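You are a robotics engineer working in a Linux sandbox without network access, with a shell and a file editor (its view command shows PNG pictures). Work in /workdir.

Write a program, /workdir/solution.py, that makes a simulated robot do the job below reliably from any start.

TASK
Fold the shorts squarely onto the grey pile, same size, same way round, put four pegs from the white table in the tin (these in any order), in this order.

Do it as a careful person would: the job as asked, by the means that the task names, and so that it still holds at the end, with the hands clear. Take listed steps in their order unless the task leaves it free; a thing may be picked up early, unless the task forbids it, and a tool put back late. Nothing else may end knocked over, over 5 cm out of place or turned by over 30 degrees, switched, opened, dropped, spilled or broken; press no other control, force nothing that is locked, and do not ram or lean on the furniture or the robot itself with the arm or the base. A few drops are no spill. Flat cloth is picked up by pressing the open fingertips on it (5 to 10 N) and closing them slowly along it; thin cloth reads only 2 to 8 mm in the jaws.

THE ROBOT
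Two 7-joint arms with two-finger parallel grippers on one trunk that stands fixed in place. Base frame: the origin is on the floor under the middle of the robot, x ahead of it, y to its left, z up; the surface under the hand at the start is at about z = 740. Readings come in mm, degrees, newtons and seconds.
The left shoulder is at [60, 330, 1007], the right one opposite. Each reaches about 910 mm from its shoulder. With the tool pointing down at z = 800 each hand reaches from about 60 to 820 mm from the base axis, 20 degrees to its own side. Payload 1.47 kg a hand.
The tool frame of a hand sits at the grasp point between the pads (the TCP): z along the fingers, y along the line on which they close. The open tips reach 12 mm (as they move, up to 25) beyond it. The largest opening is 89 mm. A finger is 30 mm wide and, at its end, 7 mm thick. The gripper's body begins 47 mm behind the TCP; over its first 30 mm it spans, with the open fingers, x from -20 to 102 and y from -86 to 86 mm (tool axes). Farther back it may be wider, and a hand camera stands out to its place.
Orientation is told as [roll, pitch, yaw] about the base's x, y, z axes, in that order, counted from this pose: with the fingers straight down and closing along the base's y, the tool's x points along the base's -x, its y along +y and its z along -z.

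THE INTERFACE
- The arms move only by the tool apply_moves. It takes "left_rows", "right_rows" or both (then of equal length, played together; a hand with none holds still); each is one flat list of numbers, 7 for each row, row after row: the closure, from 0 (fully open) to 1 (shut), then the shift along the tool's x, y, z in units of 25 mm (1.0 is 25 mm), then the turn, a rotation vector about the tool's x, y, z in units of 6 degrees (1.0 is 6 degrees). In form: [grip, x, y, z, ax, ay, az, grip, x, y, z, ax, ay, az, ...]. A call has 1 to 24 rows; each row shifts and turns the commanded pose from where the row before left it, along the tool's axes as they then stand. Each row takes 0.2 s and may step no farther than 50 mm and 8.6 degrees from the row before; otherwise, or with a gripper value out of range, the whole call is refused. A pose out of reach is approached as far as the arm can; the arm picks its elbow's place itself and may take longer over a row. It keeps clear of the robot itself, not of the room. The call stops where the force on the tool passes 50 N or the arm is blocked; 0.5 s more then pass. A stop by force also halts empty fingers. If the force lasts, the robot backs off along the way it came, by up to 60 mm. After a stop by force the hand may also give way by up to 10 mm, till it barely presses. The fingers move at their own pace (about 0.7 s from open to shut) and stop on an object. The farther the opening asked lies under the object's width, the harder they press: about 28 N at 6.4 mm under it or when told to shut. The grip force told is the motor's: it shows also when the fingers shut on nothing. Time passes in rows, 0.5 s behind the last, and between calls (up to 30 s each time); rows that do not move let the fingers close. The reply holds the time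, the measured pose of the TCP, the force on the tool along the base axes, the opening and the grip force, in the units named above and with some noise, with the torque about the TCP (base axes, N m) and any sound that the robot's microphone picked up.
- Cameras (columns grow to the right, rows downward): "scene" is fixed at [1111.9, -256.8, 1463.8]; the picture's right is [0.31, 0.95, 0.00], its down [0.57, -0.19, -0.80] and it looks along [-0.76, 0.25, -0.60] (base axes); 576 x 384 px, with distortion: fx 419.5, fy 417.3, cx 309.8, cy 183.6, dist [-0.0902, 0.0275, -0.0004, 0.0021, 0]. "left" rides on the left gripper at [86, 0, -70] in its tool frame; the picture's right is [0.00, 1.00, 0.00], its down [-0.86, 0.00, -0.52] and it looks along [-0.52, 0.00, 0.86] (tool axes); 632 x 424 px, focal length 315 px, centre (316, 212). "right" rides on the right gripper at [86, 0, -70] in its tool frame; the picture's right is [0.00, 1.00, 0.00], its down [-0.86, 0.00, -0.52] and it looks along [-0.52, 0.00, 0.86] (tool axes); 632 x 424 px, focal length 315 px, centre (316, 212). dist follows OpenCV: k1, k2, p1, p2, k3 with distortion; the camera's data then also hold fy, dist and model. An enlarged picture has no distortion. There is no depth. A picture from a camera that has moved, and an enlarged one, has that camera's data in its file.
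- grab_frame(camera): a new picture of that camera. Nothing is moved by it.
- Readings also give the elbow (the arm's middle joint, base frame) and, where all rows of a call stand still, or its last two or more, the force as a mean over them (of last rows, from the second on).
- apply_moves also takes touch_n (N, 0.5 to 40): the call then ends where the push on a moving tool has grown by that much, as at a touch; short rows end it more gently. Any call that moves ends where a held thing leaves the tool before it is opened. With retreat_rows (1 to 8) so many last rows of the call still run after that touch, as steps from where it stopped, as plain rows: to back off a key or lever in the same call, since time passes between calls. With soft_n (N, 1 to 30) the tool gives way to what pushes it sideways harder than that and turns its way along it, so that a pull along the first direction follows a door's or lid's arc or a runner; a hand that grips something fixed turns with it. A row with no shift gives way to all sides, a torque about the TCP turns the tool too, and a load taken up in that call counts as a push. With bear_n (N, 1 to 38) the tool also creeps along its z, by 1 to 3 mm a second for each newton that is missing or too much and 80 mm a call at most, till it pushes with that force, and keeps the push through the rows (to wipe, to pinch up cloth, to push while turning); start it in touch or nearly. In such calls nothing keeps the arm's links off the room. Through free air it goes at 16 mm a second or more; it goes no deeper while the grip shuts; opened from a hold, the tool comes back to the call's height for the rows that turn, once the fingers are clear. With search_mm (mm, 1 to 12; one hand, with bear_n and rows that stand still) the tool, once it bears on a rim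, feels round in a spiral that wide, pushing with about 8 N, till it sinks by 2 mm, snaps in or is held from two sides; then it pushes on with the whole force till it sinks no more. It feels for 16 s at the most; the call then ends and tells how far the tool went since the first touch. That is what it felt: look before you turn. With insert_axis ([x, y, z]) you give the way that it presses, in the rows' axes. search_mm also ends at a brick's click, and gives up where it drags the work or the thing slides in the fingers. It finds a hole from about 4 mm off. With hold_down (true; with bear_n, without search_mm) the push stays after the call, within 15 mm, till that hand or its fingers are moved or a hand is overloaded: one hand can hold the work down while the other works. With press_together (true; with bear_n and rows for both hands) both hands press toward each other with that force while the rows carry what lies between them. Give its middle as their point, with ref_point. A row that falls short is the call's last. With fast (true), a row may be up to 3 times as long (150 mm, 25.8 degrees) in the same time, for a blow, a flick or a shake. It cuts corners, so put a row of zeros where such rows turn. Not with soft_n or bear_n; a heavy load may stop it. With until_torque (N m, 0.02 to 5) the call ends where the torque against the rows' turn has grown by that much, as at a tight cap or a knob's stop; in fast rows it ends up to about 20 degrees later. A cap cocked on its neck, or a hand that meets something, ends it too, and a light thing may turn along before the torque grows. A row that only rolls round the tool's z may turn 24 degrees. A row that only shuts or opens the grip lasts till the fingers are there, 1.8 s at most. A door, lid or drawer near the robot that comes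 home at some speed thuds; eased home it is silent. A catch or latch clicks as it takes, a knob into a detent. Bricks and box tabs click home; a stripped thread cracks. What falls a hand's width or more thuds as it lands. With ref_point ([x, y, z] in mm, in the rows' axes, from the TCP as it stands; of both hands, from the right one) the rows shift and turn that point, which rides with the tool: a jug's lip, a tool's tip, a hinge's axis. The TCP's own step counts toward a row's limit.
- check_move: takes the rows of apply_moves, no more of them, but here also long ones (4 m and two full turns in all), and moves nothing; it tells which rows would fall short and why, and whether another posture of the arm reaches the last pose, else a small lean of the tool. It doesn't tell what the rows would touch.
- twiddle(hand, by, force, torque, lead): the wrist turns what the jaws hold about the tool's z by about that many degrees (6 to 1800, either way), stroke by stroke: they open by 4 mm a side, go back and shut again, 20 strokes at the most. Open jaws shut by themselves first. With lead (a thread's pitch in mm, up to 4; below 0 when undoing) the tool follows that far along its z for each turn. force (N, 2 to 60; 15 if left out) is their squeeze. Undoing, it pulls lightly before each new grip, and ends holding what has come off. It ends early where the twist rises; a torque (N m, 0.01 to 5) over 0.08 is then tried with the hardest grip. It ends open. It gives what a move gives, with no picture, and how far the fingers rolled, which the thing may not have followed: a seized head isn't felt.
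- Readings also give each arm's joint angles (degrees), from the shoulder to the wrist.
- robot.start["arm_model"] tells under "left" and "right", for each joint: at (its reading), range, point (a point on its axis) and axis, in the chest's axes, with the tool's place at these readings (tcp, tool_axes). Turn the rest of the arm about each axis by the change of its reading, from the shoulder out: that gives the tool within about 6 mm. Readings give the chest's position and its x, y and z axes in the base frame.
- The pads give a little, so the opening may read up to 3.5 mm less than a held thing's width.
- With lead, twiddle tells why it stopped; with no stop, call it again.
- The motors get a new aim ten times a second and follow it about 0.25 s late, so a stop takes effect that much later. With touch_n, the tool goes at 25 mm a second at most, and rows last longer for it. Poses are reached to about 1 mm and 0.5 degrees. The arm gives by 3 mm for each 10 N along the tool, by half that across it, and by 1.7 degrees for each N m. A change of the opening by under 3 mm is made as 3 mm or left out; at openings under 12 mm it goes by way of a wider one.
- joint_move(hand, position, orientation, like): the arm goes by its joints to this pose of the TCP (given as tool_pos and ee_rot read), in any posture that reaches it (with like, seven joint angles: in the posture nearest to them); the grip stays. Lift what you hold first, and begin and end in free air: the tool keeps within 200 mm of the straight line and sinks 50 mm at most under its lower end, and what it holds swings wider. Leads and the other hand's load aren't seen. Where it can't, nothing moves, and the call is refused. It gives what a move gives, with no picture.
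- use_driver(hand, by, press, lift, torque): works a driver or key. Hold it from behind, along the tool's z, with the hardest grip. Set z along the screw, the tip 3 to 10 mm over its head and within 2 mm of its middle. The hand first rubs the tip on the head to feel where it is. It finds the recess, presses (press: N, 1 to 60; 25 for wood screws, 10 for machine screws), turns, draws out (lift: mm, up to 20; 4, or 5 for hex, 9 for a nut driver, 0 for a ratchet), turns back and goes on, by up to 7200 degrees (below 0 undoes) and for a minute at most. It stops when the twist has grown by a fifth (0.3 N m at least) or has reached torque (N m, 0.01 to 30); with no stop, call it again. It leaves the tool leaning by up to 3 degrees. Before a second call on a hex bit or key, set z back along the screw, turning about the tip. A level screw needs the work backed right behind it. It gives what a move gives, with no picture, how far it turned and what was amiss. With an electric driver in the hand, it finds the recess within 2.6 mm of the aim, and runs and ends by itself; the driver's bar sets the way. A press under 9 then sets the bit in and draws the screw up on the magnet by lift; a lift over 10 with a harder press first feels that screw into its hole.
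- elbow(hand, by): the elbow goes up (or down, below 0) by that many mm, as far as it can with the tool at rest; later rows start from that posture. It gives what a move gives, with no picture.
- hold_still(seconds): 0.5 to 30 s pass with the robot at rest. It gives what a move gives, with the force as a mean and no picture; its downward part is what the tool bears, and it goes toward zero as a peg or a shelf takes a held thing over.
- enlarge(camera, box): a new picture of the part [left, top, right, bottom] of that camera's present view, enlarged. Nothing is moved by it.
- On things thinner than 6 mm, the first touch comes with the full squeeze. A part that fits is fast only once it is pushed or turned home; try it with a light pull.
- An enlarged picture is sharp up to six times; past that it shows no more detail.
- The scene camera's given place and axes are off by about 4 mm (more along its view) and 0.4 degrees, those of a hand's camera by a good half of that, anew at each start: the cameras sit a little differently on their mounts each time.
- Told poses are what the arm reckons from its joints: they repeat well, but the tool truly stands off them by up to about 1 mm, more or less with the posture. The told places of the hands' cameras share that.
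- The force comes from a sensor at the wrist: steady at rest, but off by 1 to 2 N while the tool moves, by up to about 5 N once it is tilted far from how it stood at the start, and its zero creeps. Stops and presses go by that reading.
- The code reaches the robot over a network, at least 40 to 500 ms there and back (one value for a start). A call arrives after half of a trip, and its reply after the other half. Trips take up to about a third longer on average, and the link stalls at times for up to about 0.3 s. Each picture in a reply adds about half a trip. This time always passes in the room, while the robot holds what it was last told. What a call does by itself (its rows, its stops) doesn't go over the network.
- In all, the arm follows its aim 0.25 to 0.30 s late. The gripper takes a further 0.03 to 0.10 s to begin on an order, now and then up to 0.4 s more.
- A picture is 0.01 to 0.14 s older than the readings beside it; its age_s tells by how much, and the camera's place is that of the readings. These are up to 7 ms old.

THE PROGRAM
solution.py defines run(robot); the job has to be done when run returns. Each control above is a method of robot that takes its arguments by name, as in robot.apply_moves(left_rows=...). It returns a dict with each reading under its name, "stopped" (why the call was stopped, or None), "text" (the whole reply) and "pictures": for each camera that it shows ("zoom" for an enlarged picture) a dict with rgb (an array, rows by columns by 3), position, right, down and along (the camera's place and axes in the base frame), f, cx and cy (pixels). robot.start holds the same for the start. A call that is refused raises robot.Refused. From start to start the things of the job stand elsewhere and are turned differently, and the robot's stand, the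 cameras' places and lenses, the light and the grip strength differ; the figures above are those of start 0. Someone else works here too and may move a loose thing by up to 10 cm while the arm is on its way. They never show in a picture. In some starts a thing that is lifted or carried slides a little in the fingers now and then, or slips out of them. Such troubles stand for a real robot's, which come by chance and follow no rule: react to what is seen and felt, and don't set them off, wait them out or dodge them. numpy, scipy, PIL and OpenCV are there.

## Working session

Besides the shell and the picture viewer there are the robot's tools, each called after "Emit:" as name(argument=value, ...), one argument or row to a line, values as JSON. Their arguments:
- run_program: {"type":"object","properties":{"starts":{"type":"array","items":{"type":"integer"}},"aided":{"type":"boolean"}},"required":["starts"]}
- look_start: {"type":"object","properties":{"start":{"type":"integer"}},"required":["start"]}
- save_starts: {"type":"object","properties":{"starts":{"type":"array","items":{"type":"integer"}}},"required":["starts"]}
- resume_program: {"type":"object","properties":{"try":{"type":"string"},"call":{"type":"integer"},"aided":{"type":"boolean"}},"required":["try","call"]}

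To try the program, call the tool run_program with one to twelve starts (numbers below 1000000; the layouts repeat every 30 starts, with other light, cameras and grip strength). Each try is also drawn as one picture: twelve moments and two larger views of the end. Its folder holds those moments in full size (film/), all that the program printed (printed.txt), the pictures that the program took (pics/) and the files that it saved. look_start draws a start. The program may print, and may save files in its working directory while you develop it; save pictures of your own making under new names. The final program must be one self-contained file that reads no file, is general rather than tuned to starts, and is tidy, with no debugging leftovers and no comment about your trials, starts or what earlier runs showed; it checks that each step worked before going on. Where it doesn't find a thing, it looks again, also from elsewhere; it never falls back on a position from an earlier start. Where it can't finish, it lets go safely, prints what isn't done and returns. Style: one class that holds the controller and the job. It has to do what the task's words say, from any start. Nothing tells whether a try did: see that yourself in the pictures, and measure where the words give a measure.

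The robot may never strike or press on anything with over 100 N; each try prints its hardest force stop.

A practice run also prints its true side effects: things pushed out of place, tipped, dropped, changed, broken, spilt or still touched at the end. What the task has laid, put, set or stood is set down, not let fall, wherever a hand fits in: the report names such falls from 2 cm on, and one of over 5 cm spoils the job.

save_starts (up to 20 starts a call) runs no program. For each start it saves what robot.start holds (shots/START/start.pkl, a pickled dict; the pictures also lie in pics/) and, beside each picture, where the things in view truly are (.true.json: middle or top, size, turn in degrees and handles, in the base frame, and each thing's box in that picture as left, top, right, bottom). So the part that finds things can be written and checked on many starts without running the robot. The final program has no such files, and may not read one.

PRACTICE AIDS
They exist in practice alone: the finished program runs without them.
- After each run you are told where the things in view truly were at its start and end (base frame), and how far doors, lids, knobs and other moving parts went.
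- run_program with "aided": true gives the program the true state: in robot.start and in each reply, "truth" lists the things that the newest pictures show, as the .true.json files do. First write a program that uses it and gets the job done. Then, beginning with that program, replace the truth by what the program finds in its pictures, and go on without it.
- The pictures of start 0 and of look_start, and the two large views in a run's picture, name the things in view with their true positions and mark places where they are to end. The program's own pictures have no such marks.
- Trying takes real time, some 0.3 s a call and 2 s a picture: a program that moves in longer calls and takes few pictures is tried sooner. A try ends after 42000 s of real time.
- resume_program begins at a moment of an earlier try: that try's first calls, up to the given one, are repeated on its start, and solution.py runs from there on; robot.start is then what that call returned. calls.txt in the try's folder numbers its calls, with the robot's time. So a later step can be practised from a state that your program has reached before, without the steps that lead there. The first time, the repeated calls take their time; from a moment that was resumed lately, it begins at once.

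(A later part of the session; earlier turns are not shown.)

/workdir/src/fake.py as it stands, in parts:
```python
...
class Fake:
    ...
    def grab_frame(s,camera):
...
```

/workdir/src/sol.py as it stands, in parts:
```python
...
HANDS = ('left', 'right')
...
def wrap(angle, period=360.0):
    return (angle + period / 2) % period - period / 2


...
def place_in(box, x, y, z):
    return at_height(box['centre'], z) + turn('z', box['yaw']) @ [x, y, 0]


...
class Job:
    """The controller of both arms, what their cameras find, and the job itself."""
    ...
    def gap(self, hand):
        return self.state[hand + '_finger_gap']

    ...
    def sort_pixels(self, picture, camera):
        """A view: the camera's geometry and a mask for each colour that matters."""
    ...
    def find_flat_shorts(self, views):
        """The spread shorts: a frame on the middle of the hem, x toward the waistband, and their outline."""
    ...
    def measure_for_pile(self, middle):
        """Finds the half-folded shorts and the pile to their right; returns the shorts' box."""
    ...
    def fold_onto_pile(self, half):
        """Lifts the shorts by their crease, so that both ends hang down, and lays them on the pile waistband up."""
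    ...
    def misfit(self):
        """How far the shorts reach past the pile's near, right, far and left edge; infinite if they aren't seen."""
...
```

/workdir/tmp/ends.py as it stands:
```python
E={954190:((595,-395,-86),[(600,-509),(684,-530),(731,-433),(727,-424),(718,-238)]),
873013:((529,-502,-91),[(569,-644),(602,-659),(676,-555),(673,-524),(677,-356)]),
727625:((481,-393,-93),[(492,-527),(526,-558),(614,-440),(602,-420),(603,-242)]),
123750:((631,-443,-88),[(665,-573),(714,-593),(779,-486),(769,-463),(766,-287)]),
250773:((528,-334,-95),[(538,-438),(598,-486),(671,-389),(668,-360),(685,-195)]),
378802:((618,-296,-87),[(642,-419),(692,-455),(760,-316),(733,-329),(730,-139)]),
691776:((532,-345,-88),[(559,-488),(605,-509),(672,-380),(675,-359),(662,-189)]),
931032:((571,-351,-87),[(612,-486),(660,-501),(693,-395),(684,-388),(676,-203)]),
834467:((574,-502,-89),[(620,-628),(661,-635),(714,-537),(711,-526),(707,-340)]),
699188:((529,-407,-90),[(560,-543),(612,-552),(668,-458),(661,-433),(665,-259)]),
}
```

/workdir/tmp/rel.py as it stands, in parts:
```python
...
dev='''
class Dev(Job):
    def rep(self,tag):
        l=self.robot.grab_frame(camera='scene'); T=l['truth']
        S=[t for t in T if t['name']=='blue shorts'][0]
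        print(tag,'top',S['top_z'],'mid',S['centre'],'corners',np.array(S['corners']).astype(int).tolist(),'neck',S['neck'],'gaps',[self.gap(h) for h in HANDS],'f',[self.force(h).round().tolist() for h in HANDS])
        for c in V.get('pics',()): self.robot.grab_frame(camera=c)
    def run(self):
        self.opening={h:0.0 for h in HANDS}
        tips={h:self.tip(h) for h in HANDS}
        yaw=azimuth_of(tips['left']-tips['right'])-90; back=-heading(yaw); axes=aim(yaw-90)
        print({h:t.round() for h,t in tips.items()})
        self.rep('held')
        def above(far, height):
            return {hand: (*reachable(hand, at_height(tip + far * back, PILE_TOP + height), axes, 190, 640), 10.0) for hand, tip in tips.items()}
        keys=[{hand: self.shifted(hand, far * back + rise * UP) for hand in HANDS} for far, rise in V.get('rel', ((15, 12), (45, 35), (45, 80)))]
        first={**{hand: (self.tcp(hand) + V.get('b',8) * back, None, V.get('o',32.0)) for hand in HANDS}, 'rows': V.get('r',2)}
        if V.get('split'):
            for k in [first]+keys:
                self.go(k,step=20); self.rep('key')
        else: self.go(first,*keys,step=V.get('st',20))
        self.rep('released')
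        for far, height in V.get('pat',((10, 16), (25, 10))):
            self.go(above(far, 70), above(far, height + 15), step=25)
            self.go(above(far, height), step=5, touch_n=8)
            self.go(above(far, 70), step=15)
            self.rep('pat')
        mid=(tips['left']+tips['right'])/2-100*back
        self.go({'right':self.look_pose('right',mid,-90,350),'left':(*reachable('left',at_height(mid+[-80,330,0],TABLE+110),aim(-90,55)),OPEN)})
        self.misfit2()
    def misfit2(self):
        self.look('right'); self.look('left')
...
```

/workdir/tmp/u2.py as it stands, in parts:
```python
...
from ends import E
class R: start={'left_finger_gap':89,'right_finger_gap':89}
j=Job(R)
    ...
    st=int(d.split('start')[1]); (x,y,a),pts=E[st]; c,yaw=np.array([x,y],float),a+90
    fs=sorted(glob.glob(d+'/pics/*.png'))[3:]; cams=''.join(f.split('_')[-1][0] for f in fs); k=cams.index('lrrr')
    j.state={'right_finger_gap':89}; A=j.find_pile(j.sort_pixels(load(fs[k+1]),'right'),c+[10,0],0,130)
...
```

Emit:
run_program(
  starts=[254306,232109,290578,15978,625414,974534,119067,748481,182047,649059],
)

```text
start 254306: the program ran to its end; ended at 247 s after 130 calls; force stops 0; side effects: none; picture: runs/035_start254306/film.png
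truly, at the start (base frame, mm): blue shorts middle [613.0, 20.0, 742.0], its own corners (two of the hem, then the upper outer ends) [[375.0, 338.0, 745.0], [375.0, -298.0, 746.0], [855.0, -179.0, 746.0], [854.0, 215.0, 750.0]], the middle of its top edge [855.0, 20.0, 742.0], 100% lying open; peg middle [396.0, -354.0, 748.0], turned -5.0 degrees; peg tin top [603.0, 410.0, 744.0], turned -4.0 degrees; peg middle [357.0, 398.0, 748.0], turned -75.0 degrees; peg middle [409.0, 385.0, 748.0], turned 75.0 degrees; peg middle [420.0, -455.0, 748.0], turned -167.0 degrees; tin middle [603.0, 410.0, 762.0], turned -4.0 degrees
truly, at the end (base frame, mm): blue shorts middle [611.0, -414.0, 781.0], its own corners (two of the hem, then the upper outer ends) [[666.0, -570.0, 774.0], [693.0, -597.0, 767.0], [758.0, -472.0, 775.0], [764.0, -462.0, 798.0]], the middle of its top edge [763.0, -279.0, 776.0], 32% lying open; peg middle [585.0, 410.0, 768.0], turned 87.0 degrees; peg tin top [603.0, 410.0, 744.0], turned -4.0 degrees; peg middle [623.0, 409.0, 768.0], turned -94.0 degrees; peg middle [606.0, 431.0, 752.0], turned -4.0 degrees; peg middle [603.0, 392.0, 752.0], turned -4.0 degrees; tin middle [603.0, 410.0, 762.0], turned -4.0 degrees; folded grey shorts middle [631.0, -437.0, 764.0], turned -95.0 degrees; folded grey shorts middle [637.0, -431.0, 748.0], turned -98.0 degrees

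start 232109: the program ran to its end; ended at 235 s after 135 calls; force stops 0; side effects: none; picture: runs/035_start232109/film.png
truly, at the start (base frame, mm): blue shorts middle [563.0, 70.0, 742.0], its own corners (two of the hem, then the upper outer ends) [[326.0, 388.0, 744.0], [325.0, -248.0, 745.0], [805.0, -129.0, 746.0], [804.0, 265.0, 750.0]], the middle of its top edge [805.0, 70.0, 742.0], 100% lying open; peg middle [373.0, -439.0, 748.0], turned -69.0 degrees; peg tin top [560.0, 427.0, 744.0], turned -90.0 degrees; peg middle [455.0, 430.0, 748.0], turned 82.0 degrees; peg middle [424.0, -278.0, 748.0], turned 162.0 degrees; peg middle [408.0, 423.0, 748.0], turned 89.0 degrees; tin middle [560.0, 427.0, 763.0], turned -90.0 degrees; folded grey shorts middle [634.0, -388.0, 764.0], turned -88.0 degrees; folded grey shorts middle [640.0, -382.0, 748.0], turned -90.0 degrees
truly, at the end (base frame, mm): blue shorts middle [616.0, -378.0, 781.0], its own corners (two of the hem, then the upper outer ends) [[659.0, -557.0, 755.0], [706.0, -527.0, 776.0], [773.0, -419.0, 773.0], [771.0, -430.0, 789.0]], the middle of its top edge [762.0, -236.0, 793.0], 33% lying open; peg middle [586.0, 459.0, 768.0], turned 90.0 degrees; peg tin top [564.0, 453.0, 744.0], turned -90.0 degrees; peg middle [566.0, 472.0, 752.0], turned 0.0 degrees; peg middle [562.0, 432.0, 752.0], turned 0.0 degrees; peg middle [548.0, 451.0, 768.0], turned -90.0 degrees; tin middle [564.0, 453.0, 762.0], turned -90.0 degrees; folded grey shorts middle [634.0, -388.0, 764.0], turned -88.0 degrees; folded grey shorts middle [640.0, -382.0, 748.0], turned -90.0 degrees

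start 290578: the program ran to its end; ended at 201 s after 117 calls; force stops 0; side effects: none; picture: runs/035_start290578/film.png
truly, at the start (base frame, mm): blue shorts middle [513.0, 120.0, 742.0], its own corners (two of the hem, then the upper outer ends) [[275.0, 438.0, 745.0], [275.0, -198.0, 745.0], [755.0, -79.0, 746.0], [754.0, 315.0, 750.0]], the middle of its top edge [755.0, 120.0, 742.0], 100% lying open; peg middle [263.0, 516.0, 748.0], turned 56.0 degrees; peg tin top [714.0, 512.0, 744.0], turned -83.0 degrees; peg middle [350.0, -365.0, 748.0], turned -175.0 degrees; peg middle [458.0, 518.0, 748.0], turned -8.0 degrees; peg middle [316.0, -250.0, 748.0], turned -19.0 degrees; tin middle [714.0, 512.0, 762.0], turned -83.0 degrees; folded grey shorts middle [559.0, -358.0, 764.0], turned -88.0 degrees
truly, at the end (base frame, mm): blue shorts middle [538.0, -346.0, 782.0], its own corners (two of the hem, then the upper outer ends) [[576.0, -486.0, 773.0], [642.0, -494.0, 769.0], [692.0, -396.0, 774.0], [687.0, -401.0, 795.0]], the middle of its top edge [681.0, -210.0, 793.0], 31% lying open; peg middle [735.0, 512.0, 768.0], turned -82.0 degrees; peg tin top [714.0, 512.0, 744.0], turned -83.0 degrees; peg middle [712.0, 529.0, 752.0], turned 7.0 degrees; peg middle [717.0, 491.0, 752.0], turned 7.0 degrees; peg middle [697.0, 509.0, 768.0], turned 98.0 degrees; tin middle [714.0, 512.0, 762.0], turned -83.0 degrees; folded grey shorts middle [559.0, -358.0, 764.0], turned -88.0 degrees; folded grey shorts middle [564.0, -351.0, 748.0], turned -91.0 degrees; kitchen scale tare button middle [1005.0, 216.0, 919.0], slid to -0.0 (shut 0.0, open 2.0)
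truly, parts that move: kitchen scale tare button slides from 0 (shut) to 2 (open) mm: -0 at the start, -0 to -0 on the way, -0 at the end; kettle switch turns from 0 (shut) to 14 (open) degrees: -0 at the start, -0 to -0 on the way, -0 at the end

start 15978: the program ran to its end; ended at 261 s after 153 calls; force stops 0; side effects: none; picture: runs/035_start15978/film.png
truly, at the start (base frame, mm): blue shorts middle [563.0, 20.0, 742.0], its own corners (two of the hem, then the upper outer ends) [[326.0, 338.0, 745.0], [325.0, -298.0, 745.0], [805.0, -179.0, 746.0], [804.0, 215.0, 750.0]], the middle of its top edge [805.0, 20.0, 742.0], 100% lying open; peg middle [358.0, -470.0, 748.0], turned 78.0 degrees; peg tin top [560.0, 377.0, 744.0], turned -90.0 degrees; peg middle [375.0, -345.0, 748.0], turned -7.0 degrees; peg middle [403.0, 434.0, 748.0], turned -157.0 degrees; peg middle [320.0, 416.0, 748.0], turned 65.0 degrees; tin middle [560.0, 377.0, 763.0], turned -90.0 degrees; folded grey shorts middle [593.0, -451.0, 764.0], turned -90.0 degrees; folded grey shorts middle [598.0, -445.0, 748.0], turned -93.0 degrees
truly, at the end (base frame, mm): blue shorts middle [585.0, -441.0, 782.0], its own corners (two of the hem, then the upper outer ends) [[625.0, -598.0, 773.0], [671.0, -601.0, 764.0], [733.0, -512.0, 772.0], [725.0, -487.0, 808.0]], the middle of its top edge [736.0, -313.0, 778.0], 31% lying open; peg middle [542.0, 409.0, 768.0], turned -90.0 degrees; peg tin top [560.0, 408.0, 744.0], turned -90.0 degrees; peg middle [581.0, 409.0, 768.0], turned 90.0 degrees; peg middle [560.0, 427.0, 752.0], turned 0.0 degrees; peg middle [561.0, 388.0, 752.0], turned -180.0 degrees; tin middle [560.0, 408.0, 762.0], turned -90.0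 degrees; folded grey shorts middle [593.0, -451.0, 764.0], turned -90.0 degrees; folded grey shorts middle [598.0, -445.0, 748.0], turned -93.0 degrees
truly, parts that move: kitchen scale tare button slides from 0 (shut) to 2 (open) mm: -0 at the start, -0 to -0 on the way, -0 at the end

start 625414: the program ran to its end; ended at 254 s after 126 calls; force stops 0; side effects: none; picture: runs/035_start625414/film.png
truly, at the start (base frame, mm): blue shorts middle [563.0, 120.0, 742.0], its own corners (two of the hem, then the upper outer ends) [[325.0, 438.0, 745.0], [325.0, -198.0, 745.0], [805.0, -79.0, 746.0], [804.0, 315.0, 750.0]], the middle of its top edge [805.0, 120.0, 742.0], 100% lying open; peg middle [339.0, -300.0, 748.0], turned 167.0 degrees; peg tin top [560.0, 477.0, 744.0], turned -90.0 degrees; peg middle [299.0, -194.0, 748.0], turned 78.0 degrees; peg middle [354.0, 541.0, 748.0], turned -54.0 degrees; peg middle [435.0, 471.0, 748.0], turned 104.0 degrees; tin middle [560.0, 477.0, 763.0], turned -90.0 degrees; folded grey shorts middle [568.0, -356.0, 764.0], turned -88.0 degrees
truly, at the end (base frame, mm): blue shorts middle [554.0, -337.0, 781.0], its own corners (two of the hem, then the upper outer ends) [[630.0, -511.0, 771.0], [648.0, -496.0, 785.0], [711.0, -357.0, 774.0], [696.0, -396.0, 785.0]], the middle of its top edge [687.0, -201.0, 798.0], 32% lying open; peg middle [558.0, 525.0, 752.0], turned 0.0 degrees; peg tin top [558.0, 505.0, 744.0], turned -90.0 degrees; peg middle [559.0, 488.0, 752.0], turned 0.0 degrees; peg middle [539.0, 505.0, 768.0], turned -90.0 degrees; peg middle [577.0, 505.0, 768.0], turned -90.0 degrees; tin middle [558.0, 505.0, 762.0], turned -90.0 degrees; folded grey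 shorts middle [568.0, -356.0, 764.0], turned -88.0 degrees; folded grey shorts middle [574.0, -349.0, 748.0], turned -90.0 degrees

start 974534: the program ran to its end; ended at 259 s after 136 calls; force stops 0; side effects: none; picture: runs/035_start974534/film.png
truly, at the start (base frame, mm): blue shorts middle [463.0, 70.0, 742.0], its own corners (two of the hem, then the upper outer ends) [[225.0, 388.0, 745.0], [225.0, -248.0, 745.0], [705.0, -129.0, 746.0], [704.0, 265.0, 750.0]], the middle of its top edge [705.0, 70.0, 742.0], 100% lying open; peg middle [247.0, -280.0, 748.0], turned -13.0 degrees; peg tin top [460.0, 427.0, 744.0], turned -90.0 degrees; peg middle [211.0, 457.0, 748.0], turned 97.0 degrees; peg middle [238.0, -462.0, 748.0], turned 45.0 degrees; peg middle [293.0, 405.0, 748.0], turned -178.0 degrees; tin middle [460.0, 427.0, 763.0], turned -90.0 degrees; folded grey shorts middle [477.0, -402.0, 764.0], turned -88.0 degrees; folded grey shorts middle [482.0, -396.0, 748.0], turned -91.0 degrees
truly, at the end (base frame, mm): blue shorts middle [467.0, -379.0, 781.0], its own corners (two of the hem, then the upper outer ends) [[519.0, -537.0, 773.0], [558.0, -557.0, 759.0], [627.0, -434.0, 779.0], [620.0, -396.0, 801.0]], the middle of its top edge [607.0, -239.0, 773.0], 33% lying open; peg middle [478.0, 458.0, 768.0], turned 90.0 degrees; peg tin top [460.0, 457.0, 744.0], turned -90.0 degrees; peg middle [457.0, 476.0, 752.0], turned 0.0 degrees; peg middle [460.0, 438.0, 752.0], turned -180.0 degrees; peg middle [441.0, 456.0, 768.0], turned 90.0 degrees; tin middle [460.0, 457.0, 762.0], turned -90.0 degrees; folded grey shorts middle [477.0, -402.0, 764.0], turned -88.0 degrees; folded grey shorts middle [482.0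, -396.0, 748.0], turned -91.0 degrees

start 119067: the program ran to its end; ended at 296 s after 155 calls; force stops 0; side effects: none; picture: runs/035_start119067/film.png
truly, at the start (base frame, mm): blue shorts middle [463.0, 170.0, 742.0], its own corners (two of the hem, then the upper outer ends) [[225.0, 488.0, 743.0], [226.0, -148.0, 744.0], [705.0, -29.0, 745.0], [704.0, 366.0, 749.0]], the middle of its top edge [705.0, 170.0, 742.0], 100% lying open; peg middle [248.0, -421.0, 748.0], turned -104.0 degrees; peg tin top [534.0, 558.0, 744.0], turned 92.0 degrees; peg middle [229.0, -214.0, 748.0], turned 75.0 degrees; peg middle [371.0, 526.0, 748.0], turned 158.0 degrees; peg middle [236.0, 530.0, 748.0], turned 41.0 degrees; tin middle [534.0, 558.0, 762.0], turned 92.0 degrees; folded grey shorts middle [466.0, -296.0, 765.0], turned -89.0 degrees; folded grey shorts middle [472.0, -289.0, 749.0], turned -91.0 degrees
truly, at the end (base frame, mm): blue shorts middle [457.0, -276.0, 782.0], its own corners (two of the hem, then the upper outer ends) [[488.0, -423.0, 773.0], [534.0, -448.0, 761.0], [624.0, -314.0, 777.0], [592.0, -335.0, 799.0]], the middle of its top edge [607.0, -142.0, 795.0], 32% lying open; peg middle [535.0, 576.0, 752.0], turned 3.0 degrees; peg tin top [534.0, 558.0, 744.0], turned 92.0 degrees; peg middle [535.0, 539.0, 752.0], turned -178.0 degrees; peg middle [553.0, 561.0, 768.0], turned 92.0 degrees; peg middle [514.0, 559.0, 768.0], turned -88.0 degrees; tin middle [534.0, 558.0, 762.0], turned 92.0 degrees; folded grey shorts middle [474.0, -288.0, 764.0], turned -93.0 degrees; folded grey shorts middle [480.0, -283.0, 748.0], turned -96.0 degrees
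truly, parts that move: kitchen scale tare button slides from 0 (shut) to 2 (open) mm: -0 at the start, -0 to -0 on the way, -0 at the end; kettle lid turns from 0 (shut) to 82 (open) degrees: -0 at the start, -0 to -0 on the way, -0 at the end

start 748481: the program ran to its end; ended at 254 s after 148 calls; force stops 0; side effects: none; picture: runs/035_start748481/film.png
truly, at the start (base frame, mm): blue shorts middle [613.0, 70.0, 742.0], its own corners (two of the hem, then the upper outer ends) [[375.0, 388.0, 745.0], [375.0, -248.0, 745.0], [855.0, -129.0, 746.0], [854.0, 265.0, 750.0]], the middle of its top edge [855.0, 70.0, 742.0], 100% lying open; peg middle [349.0, 205.0, 748.0], turned 72.0 degrees; peg tin top [670.0, 465.0, 744.0], turned 11.0 degrees; peg middle [402.0, -366.0, 748.0], turned 154.0 degrees; peg middle [446.0, 436.0, 748.0], turned 28.0 degrees; peg middle [420.0, -285.0, 748.0], turned 26.0 degrees
truly, at the end (base frame, mm): blue shorts middle [651.0, -388.0, 785.0], its own corners (two of the hem, then the upper outer ends) [[712.0, -543.0, 774.0], [752.0, -542.0, 780.0], [765.0, -440.0, 774.0], [804.0, -435.0, 789.0]], the middle of its top edge [793.0, -250.0, 786.0], 31% lying open; peg middle [688.0, 469.0, 768.0], turned 101.0 degrees; peg tin top [670.0, 465.0, 744.0], turned 11.0 degrees; peg middle [665.0, 485.0, 752.0], turned -168.0 degrees; peg middle [676.0, 446.0, 752.0], turned 11.0 degrees; peg middle [650.0, 464.0, 768.0], turned 102.0 degrees; tin middle [670.0, 465.0, 762.0], turned 11.0 degrees; folded grey shorts middle [678.0, -402.0, 764.0], turned -89.0 degrees; folded grey shorts middle [683.0, -396.0, 748.0], turned -92.0 degrees
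truly, parts that move: kitchen scale tare button slides from 0 (shut) to 2 (open) mm: -0 at the start, -0 to -0 on the way, -0 at the end

start 182047: the program ran to its end; ended at 267 s after 150 calls; force stops 0; side effects: none; picture: runs/035_start182047/film.png
truly, at the start (base frame, mm): blue shorts middle [563.0, 20.0, 742.0], its own corners (two of the hem, then the upper outer ends) [[325.0, 338.0, 744.0], [325.0, -298.0, 745.0], [805.0, -179.0, 746.0], [804.0, 215.0, 750.0]], the middle of its top edge [805.0, 20.0, 742.0], 100% lying open; peg middle [428.0, 432.0, 748.0], turned -2.0 degrees; peg tin top [560.0, 377.0, 744.0], turned -90.0 degrees; peg middle [370.0, -438.0, 748.0], turned 175.0 degrees; peg middle [372.0, -360.0, 748.0], turned 7.0 degrees; peg middle [431.0, 354.0, 748.0], turned 7.0 degrees; tin middle [560.0, 377.0, 763.0], turned -90.0 degrees; folded grey shorts middle [571.0, -456.0, 764.0], turned -88.0 degrees; folded grey shorts middle [576.0, -449.0, 748.0], turned -91.0 degrees
truly, at the end (base frame, mm): blue shorts middle [554.0, -441.0, 781.0], its own corners (two of the hem, then the upper outer ends) [[601.0, -604.0, 781.0], [648.0, -612.0, 768.0], [708.0, -497.0, 775.0], [704.0, -466.0, 801.0]], the middle of its top edge [692.0, -298.0, 776.0], 32% lying open; peg middle [541.0, 407.0, 768.0], turned 91.0 degrees; peg tin top [560.0, 408.0, 744.0], turned -90.0 degrees; peg middle [578.0, 407.0, 768.0], turned -90.0 degrees; peg middle [562.0, 429.0, 752.0], turned 0.0 degrees; peg middle [561.0, 391.0, 752.0], turned 0.0 degrees; tin middle [560.0, 408.0, 762.0], turned -90.0 degrees; folded grey shorts middle [571.0, -456.0, 764.0], turned -88.0 degrees; folded grey shorts middle [576.0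, -449.0, 748.0], turned -91.0 degrees

start 649059: the program ran to its end; ended at 236 s after 136 calls; force stops 0; side effects: none; picture: runs/035_start649059/film.png
truly, at the start (base frame, mm): blue shorts middle [463.0, 20.0, 742.0], its own corners (two of the hem, then the upper outer ends) [[225.0, 338.0, 745.0], [225.0, -298.0, 745.0], [705.0, -178.0, 746.0], [704.0, 215.0, 750.0]], the middle of its top edge [705.0, 20.0, 742.0], 100% lying open; peg middle [307.0, 365.0, 748.0], turned 8.0 degrees; peg tin top [460.0, 377.0, 744.0], turned -90.0 degrees; peg middle [270.0, -313.0, 748.0], turned 3.0 degrees; peg middle [242.0, -418.0, 748.0], turned -178.0 degrees; peg middle [297.0, 442.0, 748.0], turned -34.0 degrees; tin middle [460.0, 377.0, 763.0], turned -90.0 degrees; folded grey shorts middle [479.0, -458.0, 764.0], turned -89.0 degrees; folded grey shorts middle [484.0, -452.0, 748.0], turned -92.0 degrees
truly, at the end (base frame, mm): blue shorts middle [466.0, -435.0, 782.0], its own corners (two of the hem, then the upper outer ends) [[518.0, -592.0, 773.0], [565.0, -606.0, 761.0], [619.0, -494.0, 774.0], [616.0, -474.0, 792.0]], the middle of its top edge [609.0, -295.0, 781.0], 32% lying open; peg middle [473.0, 404.0, 768.0], turned -90.0 degrees; peg tin top [456.0, 407.0, 744.0], turned -90.0 degrees; peg middle [455.0, 428.0, 752.0], turned 0.0 degrees; peg middle [455.0, 389.0, 752.0], turned 0.0 degrees; peg middle [435.0, 407.0, 768.0], turned 90.0 degrees; tin middle [456.0, 407.0, 762.0], turned -90.0 degrees; folded grey shorts middle [479.0, -458.0, 764.0], turned -89.0 degrees; folded grey shorts middle [484.0, -452.0, 748.0], turned -92.0 degrees
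```

```bash
cd /workdir && python - <<'E'
s=open('tmp/ends.py').read().rstrip().rstrip('}')
s+='''254306:((631,-437,-95),[(666,-570),(693,-597),(758,-472),(764,-462),(763,-279)]),
232109:((634,-388,-88),[(659,-557),(706,-527),(773,-419),(771,-430),(762,-236)]),
290578:((559,-358,-88),[(576,-486),(642,-494),(692,-396),(687,-401),(681,-210)]),
15978:((593,-451,-90),[(625,-598),(671,-601),(733,-512),(725,-487),(736,-313)]),
625414:((568,-356,-88),[(630,-511),(648,-496),(711,-357),(696,-396),(687,-201)]),
974534:((477,-402,-88),[(519,-537),(558,-557),(627,-434),(620,-396),(607,-239)]),
119067:((474,-288,-93),[(488,-423),(534,-448),(624,-314),(592,-335),(607,-142)]),
748481:((678,-402,-89),[(712,-543),(752,-542),(765,-440),(804,-435),(793,-250)]),
182047:((571,-456,-88),[(601,-604),(648,-612),(708,-497),(704,-466),(692,-298)]),
649059:((479,-458,-89),[(518,-592),(565,-606),(619,-494),(616,-474),(609,-295)]),
}
'''
open('tmp/ends.py','w').write(s)
E
python tmp/u.py 035; cat runs/035_*/printed.txt
```

```text
119067  L27 outline n,r,f,l [10 -2  7  1] size [17. -1.] true corners r,f,l [-2 12 -6] [[21, -134], [68, -157], [151, -18], [120, -41], [125, 153]]
15978   L18 outline n,r,f,l [-9 -6  9 -8] size [  0. -14.] true corners r,f,l [ -8   4 -20] [[32, -147], [78, -150], [140, -61], [132, -36], [143, 138]]
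182047  L7  outline n,r,f,l [ 4  3 -5 -2] size [-1.  1.] true corners r,f,l [ 0 -4 -5] [[25, -149], [72, -159], [135, -46], [133, -15], [126, 154]]
232109  L29 outline n,r,f,l [  3  11  -3 -11] size [-0.  1.] true corners r,f,l [ 11  -1 -11] [[19, -170], [67, -141], [138, -36], [135, -47], [133, 147]]
254306  L26 outline n,r,f,l [ 7 -7 -1 10] size [5. 3.] true corners r,f,l [-5 -4 10] [[46, -129], [76, -154], [130, -24], [135, -13], [118, 169]]
290578  L28 outline n,r,f,l [  7 -11  -7 -11] size [ -0. -22.] true corners r,f,l [-20  -7 -15] [[13, -129], [78, -139], [132, -43], [126, -47], [127, 144]]
625414  L4  outline n,r,f,l [ 0 -4  0  8] size [-0.  3.] true corners r,f,l [-1  4 -8] [[57, -157], [75, -143], [143, -6], [127, -44], [124, 151]]
649059  L9  outline n,r,f,l [ -8 -13   2   7] size [-6. -5.] true corners r,f,l [-9  0  2] [[37, -135], [83, -149], [139, -38], [137, -18], [133, 161]]
748481  L11 outline n,r,f,l [ 15  -7 -14  -4] size [  1. -11.] true corners r,f,l [-17 -14  -9] [[32, -142], [72, -141], [86, -40], [125, -35], [118, 150]]
974534  L14 outline n,r,f,l [-5 -6  7 11] size [3. 6.] true corners r,f,l [-1 10  0] [[37, -136], [76, -158], [149, -37], [143, 1], [136, 158]]
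```

View /workdir/tmp/a.png

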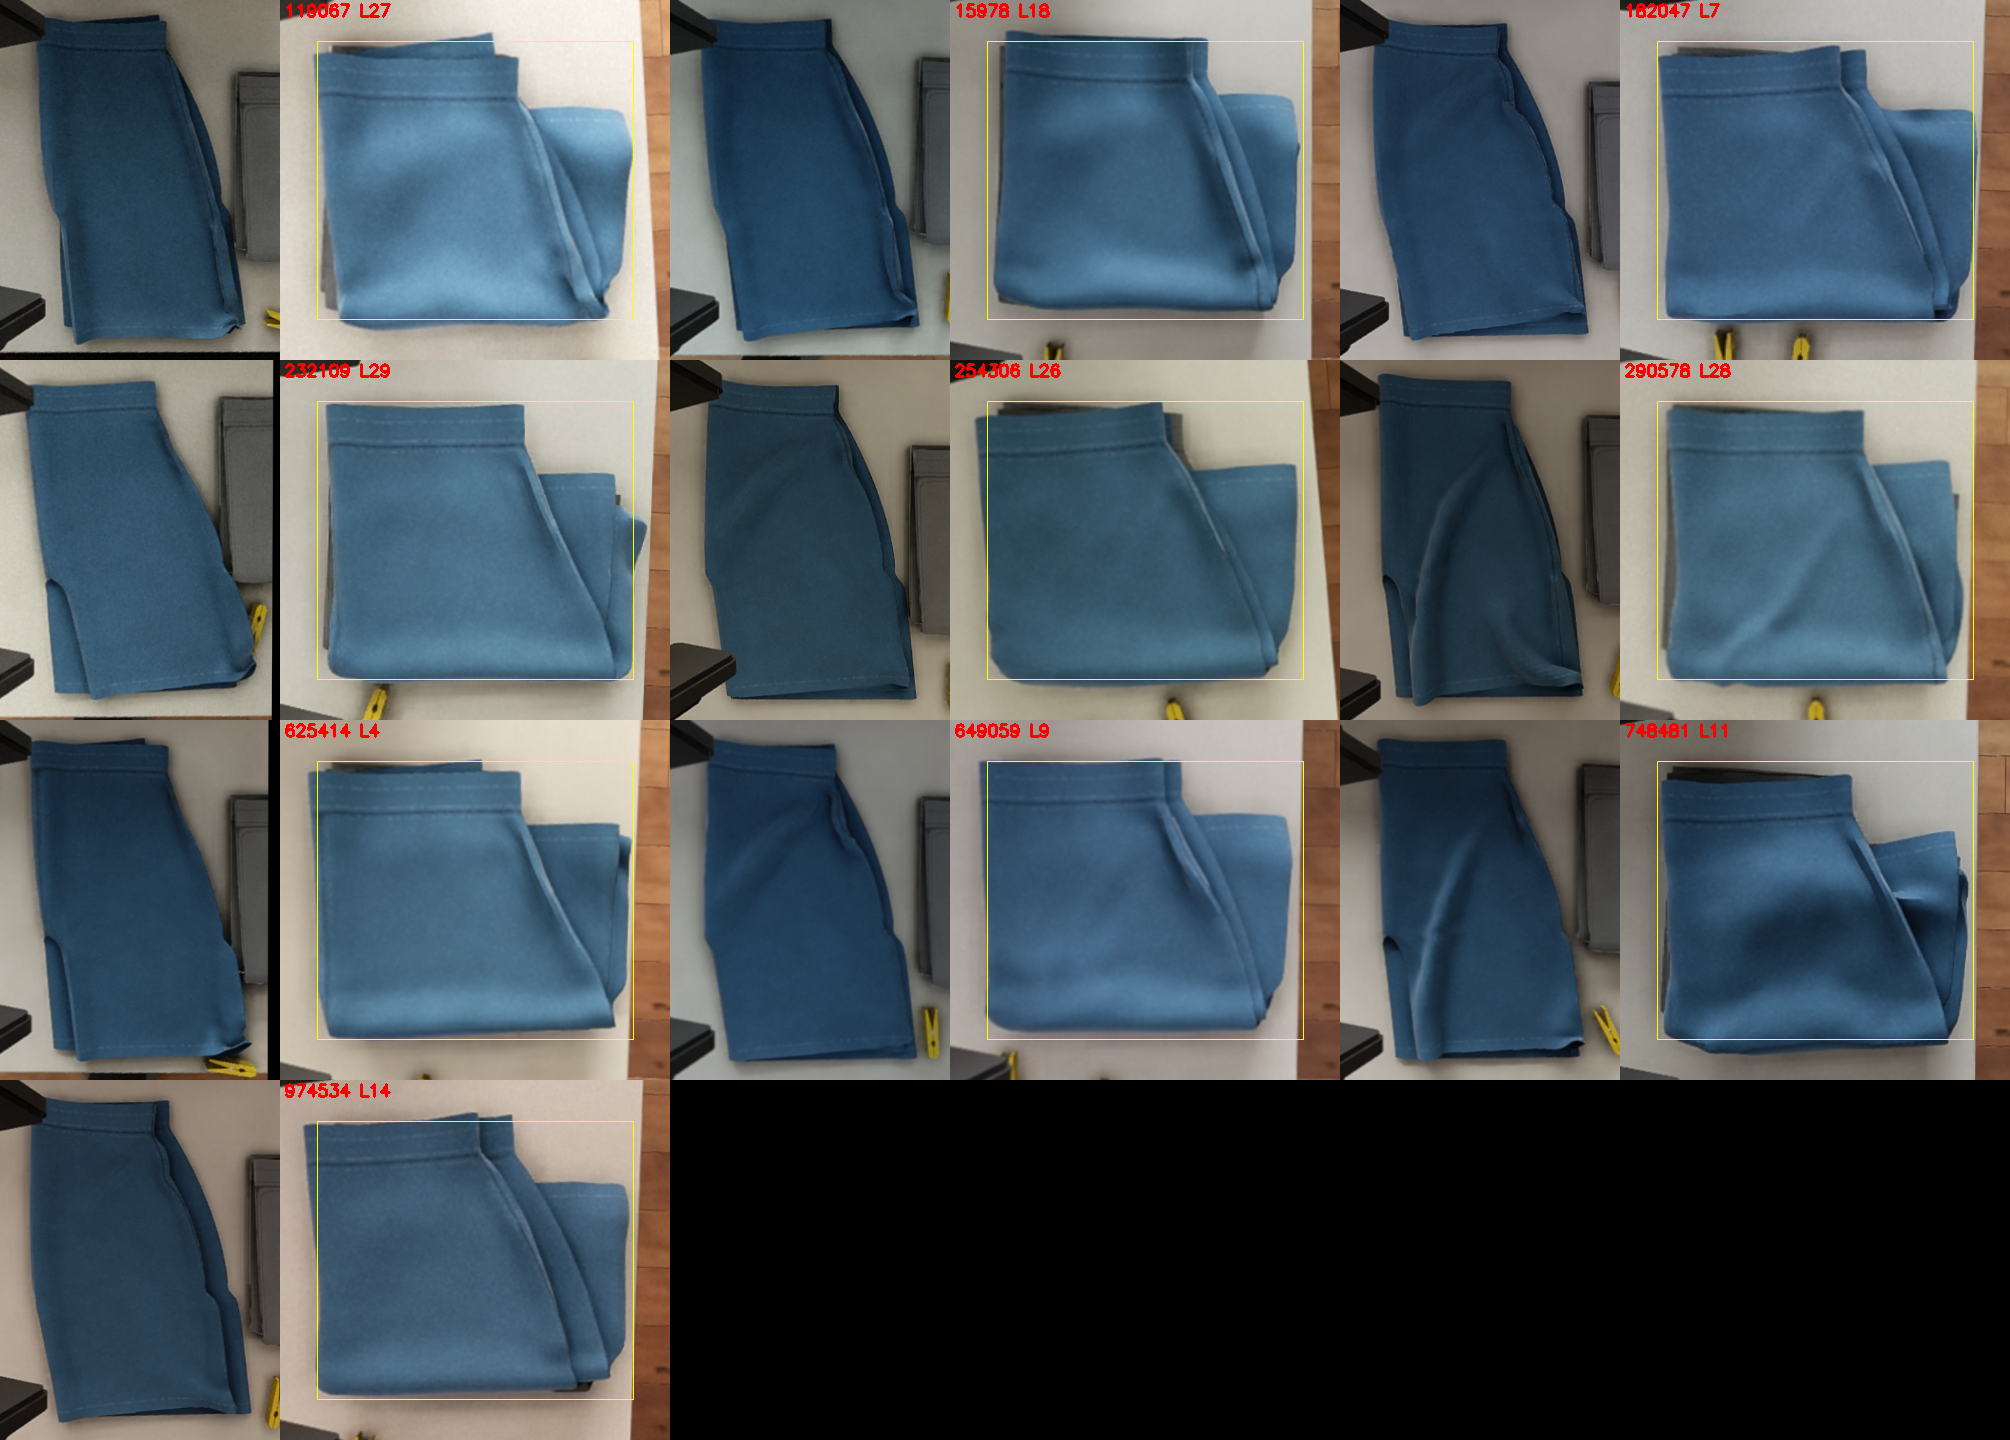

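View /workdir/runs/035_start748481/film.png

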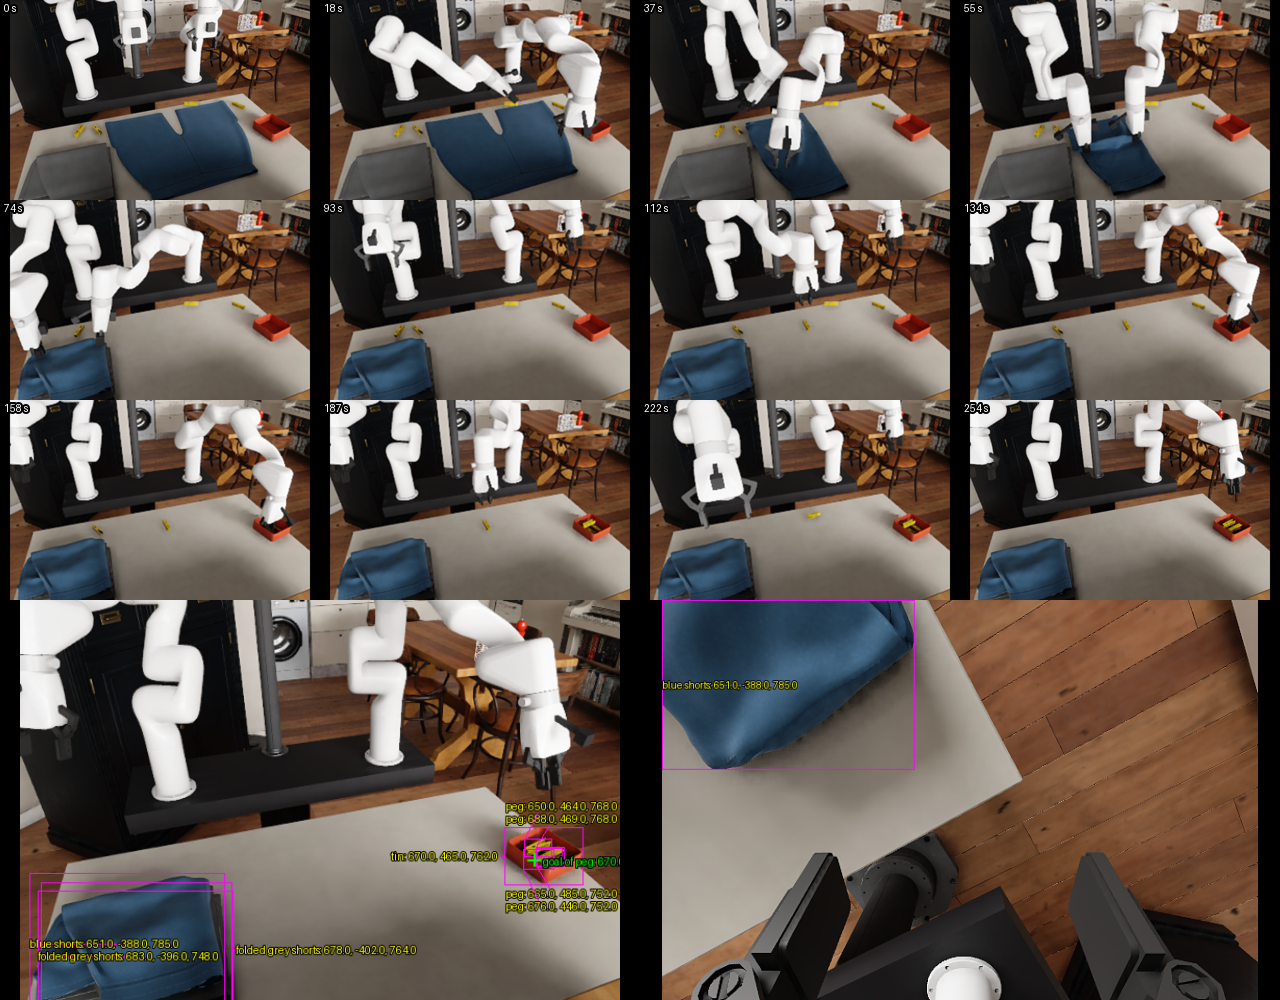

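```bash
cd /workdir && head -42 runs/035_start748481/calls.txt | tr '\n' ';'; ls runs/035_start748481/pics | grep png | head -14; cat src/wrap.py; cat tmp/b.py; cat src/build.py; ls tmp/*.py
```

```text
1 5.8 s joint_move;2 11.1 s joint_move;3 11.1 s grab_frame;4 11.3 s grab_frame;5 14.5 s joint_move;6 18.1 s joint_move;7 19.1 s apply_moves;8 20.3 s apply_moves;9 21.3 s apply_moves;10 22.7 s apply_moves;11 25.1 s apply_moves;12 30.7 s apply_moves;13 34.7 s apply_moves;14 37.1 s apply_moves;15 40.8 s joint_move;16 43.2 s joint_move;17 44.6 s apply_moves;18 44.7 s grab_frame;19 44.9 s grab_frame;20 47.8 s apply_moves;21 48.8 s apply_moves;22 50.7 s apply_moves;23 55.5 s apply_moves;24 58.5 s apply_moves;25 62.1 s apply_moves;26 62.2 s grab_frame;27 65.0 s apply_moves;28 68.7 s apply_moves;29 71.7 s apply_moves;30 73.2 s apply_moves;31 74.4 s apply_moves;32 75.8 s apply_moves;33 77.2 s apply_moves;34 78.6 s apply_moves;35 80.0 s apply_moves;36 83.4 s apply_moves;37 83.5 s grab_frame;38 87.0 s joint_move;39 87.8 s apply_moves;40 87.9 s grab_frame;41 90.1 s joint_move;42 92.6 s joint_move;000_left.png
000_right.png
000_scene.png
005_left.png
006_right.png
025_left.png
026_right.png
036_right.png
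050_right.png
054_left.png
059_right.png
062_right.png
080_left.png
087_left.png

# ======== development wrapper
import pickle, time, traceback
class Proxy:
    def __init__(s, r):
        s.r=r; s.start=r.start; s.Refused=r.Refused; s.f=open('log.txt','w'); s.n=0; s.tag=''
    def log(s,*a): print(*a,file=s.f,flush=True)
    def __getattr__(s,name):
        fn=getattr(s.r,name)
        def call(**kw):
            s.n+=1
            who='>'.join(f.name for f in traceback.extract_stack()[:-1] if 'solution' in f.filename and f.name not in ('run','go','look','swing','travel','<listcomp>','<dictcomp>','inner'))[-40:]
            try: l=fn(**kw)
            except s.Refused as e: s.log(f'[{s.n}] {who} REFUSED',e); raise
            if name=='grab_frame':
                pickle.dump((l['pictures'][kw['camera']],l.get('truth'),s.last.get(kw['camera']+'_finger_gap') if hasattr(s,'last') and isinstance(s.last,dict) else 89),open(f"{who.split('>')[-1]}_{kw['camera']}_{s.n}.pkl",'wb'))
                s.log(f'[{s.n}] {who} pic',kw['camera'])
                for S in l.get('truth') or []:
                    if S['name']=='blue shorts': s.log('      T shorts',np.array(S['own_corners']).astype(int).tolist(),S['neck'],S['top_z'])
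                    elif S['name'] in('tin','peg','folded grey shorts'): s.log('      T',S['name'][:6],S['centre'],S['yaw'],S['tilt'])
                return l
            if 'left_tool_pos' not in l: s.log(f'[{s.n}] {who} {name}',l['text'][:300]); return l
            s.last=l
            hs=[h for h in HANDS if h+'_rows' in kw or kw.get('hand')==h]
            def tip(h):
                R=Rotation.from_euler('xyz',l[h+'_ee_rot'],degrees=True).as_matrix()@TOOL_DOWN
                return np.round(np.array(l[h+'_tool_pos'])+tip_offset(R)).astype(int).tolist()
            s.log(f"[{s.n}] {who} {'JM ' if name=='joint_move' else ''}t={l['time']:.1f}",(l['stopped'] or '')[:90],*[f"| {h[0]} {tip(h)} f={np.round(l[h+'_ft_force']).astype(int).tolist()} gap={l[h+'_finger_gap']} q={np.round(l[h+'_joint angles']).astype(int).tolist()}".replace(', ',',') for h in hs],*[f'!! {k[:11]}: {str(v)[:120]}' for k,v in l.items() if 'reach' in k or 'sound' in k or 'heard' in k])
            return l
        return call
    last=None
def brief(v):
    if isinstance(v,dict): return {k:brief(x) for k,x in v.items() if k not in('outline',)}
    if isinstance(v,(list,tuple)): return [brief(x) for x in v]
    if isinstance(v,np.ndarray): return np.round(v,1).tolist()
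    return round(float(v),1) if isinstance(v,(float,np.floating)) else v
def traced(cls,names):
    for n in names:
        if not hasattr(cls,n): continue
        def mk(n,f):
            def inner(self,*a,**k):
                r=f(self,*a,**k); self.robot.log('   =',n,brief(r)); return r
            return inner
        setattr(cls,n,mk(n,getattr(cls,n)))
def run(robot):
    p=Proxy(robot); st,v=VAR.get(tuple(robot.start['left_tool_pos'][:2]),(None,{})); p.log('start',st,v)
    cls=type('D',(Dev if 'Dev' in globals() else Job,),{'V':v})
    traced(cls,['find_flat_shorts','find_tin','find_pile','corner_grip','side_grip','touches_tin','measure_for_pile','loose_pegs','misfit','pick_peg','set_down','take_crease'])
    cls(p).run()
import sys; sys.path.insert(0,'/workdir/src')
from build import build
V={25:dict(nopegs=1),55:dict(nopegs=1,cap=41),85:dict(nopegs=1,knee=50),115:dict(nopegs=1,inset=2),145:dict(nopegs=1,knee=50,cap=41,inset=4)}
build(V); print(list(V))
import pickle,sys,os
def build(variants={},extra=None):
    V={}
    for s,v in variants.items():
        d=pickle.load(open(f'/workdir/shots/{s}/start.pkl','rb')); V[tuple(d['left_tool_pos'][:2])]=(s,v)
    src=open('/workdir/src/sol.py').read()+(open('/workdir/src/'+extra).read() if extra else '')+open('/workdir/src/wrap.py').read()+'VAR='+repr(V)+'\n'
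    compile(src,'solution.py','exec'); open('/workdir/solution.py','w').write(src)
if __name__=='__main__': build()
tmp/b.py
tmp/c.py
tmp/ends.py
tmp/g.py
tmp/lay.py
tmp/m.py
tmp/mk5.py
tmp/mk6.py
tmp/mont.py
tmp/o.py
tmp/p1.py
tmp/p2.py
tmp/p3.py
tmp/q.py
tmp/q2.py
tmp/q3.py
tmp/q4.py
tmp/q5.py
tmp/rel.py
tmp/sl.py
tmp/summ.py
tmp/u.py
tmp/u2.py
tmp/v1.py
tmp/v2.py
tmp/v3.py
tmp/y.py
```

```bash
cd /workdir && cat > tmp/res.py <<'E'
# resume build: second fold from the end of the first one. usage: res.py RUNDIR "dict(...)" [source]
import sys,glob,json,cv2,numpy as np
sys.path.insert(0,'/workdir/src')
from sol import *
V=sys.argv[2]; srcf=sys.argv[3] if len(sys.argv)>3 else '/workdir/src/sol.py'
class R: start={'left_finger_gap':89,'right_finger_gap':89}
j=Job(R)
def load(f):
    p=json.load(open(f[:-3]+'json')); p['rgb']=cv2.imread(f)[...,::-1].copy(); return p
fs=sorted(glob.glob(sys.argv[1]+'/pics/*.png'))[3:]; cams=''.join(f.split('_')[-1][0] for f in fs); k=cams.index('lrrr')
S=j.find_flat_shorts([j.sort_pixels(load(fs[k-2]),'left'),j.sort_pixels(load(fs[k-1]),'right')])
dev='''
class Dev(Job):
    def rep(self,tag,cams=('scene',)):
        for c in cams: l=self.robot.grab_frame(camera=c)
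        S=[t for t in l['truth'] if t['name']=='blue shorts']
        if S: print(tag,'top',S[0]['top_z'],np.array(S[0]['own_corners']).astype(int).tolist(),S[0]['neck'],[self.gap(h) for h in HANDS])
    def go(self,*keys,**k):
        if V.get('split') and len(keys)==15:
            self.rep('over')
            for i in range(0,15,3):
                r=Job.go(self,*keys[i:i+3],**k); self.rep('lay')
            return r
        return Job.go(self,*keys,**k)
    def follow_pile(self):
        if V.get('split'): self.rep('carried')
        Job.follow_pile(self)
    def run(self):
        self.opening={h:24.0 for h in HANDS}
        self.shorts={'centre':np.array(%r),'yaw':%r}
        self.fold_onto_pile(self.measure_for_pile(place_in(self.shorts,240,-150,0)))
        print(self.misfit().round()); self.rep('end')
V=%s
'''%(S['centre'].tolist(),S['yaw'],V)
open('/workdir/solution.py','w').write(open(srcf).read()+dev+'\nVAR={}\n'+open('/workdir/src/wrap.py').read())
s=''.join(l.split()[3][0] for l in open(sys.argv[1]+'/calls.txt')); print('resume at',s.index('ajjagg')+1)
E
python tmp/res.py runs/035_start748481 "dict(split=1)"; python - <<'E'
import json,glob,numpy as np
for s in range(30):
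    P=None
    for f in glob.glob(f'/workdir/shots/{s}/pics/*.true.json')+glob.glob(f'/workdir/shots/{s+30}/pics/*.true.json'):
        d=json.load(open(f)); d=d if isinstance(d,list) else d.get('things',d)
        for t in d:
            if t['name']=='folded grey shorts' and t['centre'][2]>755: P=t['centre']
    if P: print(s,P[:2],round(np.hypot(P[0]-136-60,P[1]+155-330)),end=' | ')
E
```

```text
resume at 14
0 [631.0, -443.0] 756 | 2 [516.0, -395.0] 654 | 3 [516.0, -345.0] 611 | 4 [568.0, -356.0] 648 | 6 [531.0, -345.0] 619 | 7 [571.0, -456.0] 734 | 8 [529.0, -406.0] 670 | 9 [479.0, -458.0] 693 | 10 [595.0, -396.0] 697 | 12 [570.0, -352.0] 646 | 13 [529.0, -502.0] 754 | 16 [645.0, -452.0] 771 | 18 [593.0, -451.0] 741 | 20 [492.0, -350.0] 603 | 21 [588.0, -355.0] 659 | 23 [537.0, -493.0] 750 | 26 [616.0, -445.0] 749 | 27 [466.0, -296.0] 543 | 28 [559.0, -357.0] 644 | 29 [634.0, -388.0] 713 | 
```

Emit:
resume_program(
  try="035_start748481",
  call=14,
  aided=true,
)

```text
start 748481: the program ran to its end; ended at 87 s after 35 calls; force stops 0; side effects: none; picture: runs/036_start748481/film.png
truly, at the start (base frame, mm): blue shorts middle [613.0, 70.0, 742.0], its own corners (two of the hem, then the upper outer ends) [[375.0, 388.0, 745.0], [375.0, -248.0, 745.0], [855.0, -129.0, 746.0], [854.0, 265.0, 750.0]], the middle of its top edge [855.0, 70.0, 742.0], 100% lying open; peg middle [349.0, 205.0, 748.0], turned 72.0 degrees; peg tin top [670.0, 465.0, 744.0], turned 11.0 degrees; peg middle [402.0, -366.0, 748.0], turned 154.0 degrees; peg middle [446.0, 436.0, 748.0], turned 28.0 degrees; peg middle [420.0, -285.0, 748.0], turned 26.0 degrees
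truly, at the end (base frame, mm): blue shorts middle [651.0, -388.0, 781.0], its own corners (two of the hem, then the upper outer ends) [[704.0, -538.0, 773.0], [748.0, -546.0, 779.0], [788.0, -434.0, 774.0], [809.0, -440.0, 790.0]], the middle of its top edge [797.0, -249.0, 791.0], 32% lying open; peg middle [349.0, 205.0, 748.0], turned 72.0 degrees; peg tin top [670.0, 465.0, 744.0], turned 11.0 degrees; peg middle [402.0, -366.0, 748.0], turned 154.0 degrees; peg middle [446.0, 436.0, 748.0], turned 28.0 degrees; peg middle [420.0, -285.0, 748.0], turned 26.0 degrees; folded grey shorts middle [678.0, -402.0, 764.0], turned -89.0 degrees; folded grey shorts middle [683.0, -396.0, 748.0], turned -92.0 degrees; tin middle [670.0, 465.0, 762.0], turned 11.0 degrees
carried top 1098.0 [[678, -521, 917], [726, -542, 884], [725, -430, 826], [751, -422, 835]] [766.0, -263.0, 826.0] [9.2, 9.6]
over top 1149.0 [[824, -448, 974], [943, -433, 961], [889, -384, 874], [921, -366, 887]] [832.0, -223.0, 802.0] [8.8, 9.2]
lay top 1081.0 [[796, -487, 909], [870, -494, 884], [820, -422, 803], [874, -398, 812]] [809.0, -241.0, 766.0] [8.8, 9.2]
lay top 1014.0 [[742, -514, 835], [815, -519, 806], [787, -431, 774], [845, -409, 760]] [810.0, -239.0, 772.0] [8.8, 8.8]
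lay top 934.0 [[704, -537, 773], [768, -532, 767], [787, -431, 774], [845, -411, 763]] [810.0, -238.0, 775.0] [8.8, 8.8]
lay top 869.0 [[705, -537, 773], [752, -544, 777], [787, -431, 774], [844, -412, 767]] [810.0, -238.0, 775.0] [8.8, 8.8]
lay top 828.0 [[704, -538, 773], [748, -546, 779], [788, -434, 774], [809, -438, 793]] [797.0, -248.0, 792.0] [8.8, 8.8]
[17. -0. -2.  0.]
end top 804.0 [[704, -538, 773], [748, -546, 779], [788, -434, 774], [809, -440, 790]] [797.0, -249.0, 791.0] [88.8, 88.8]
```

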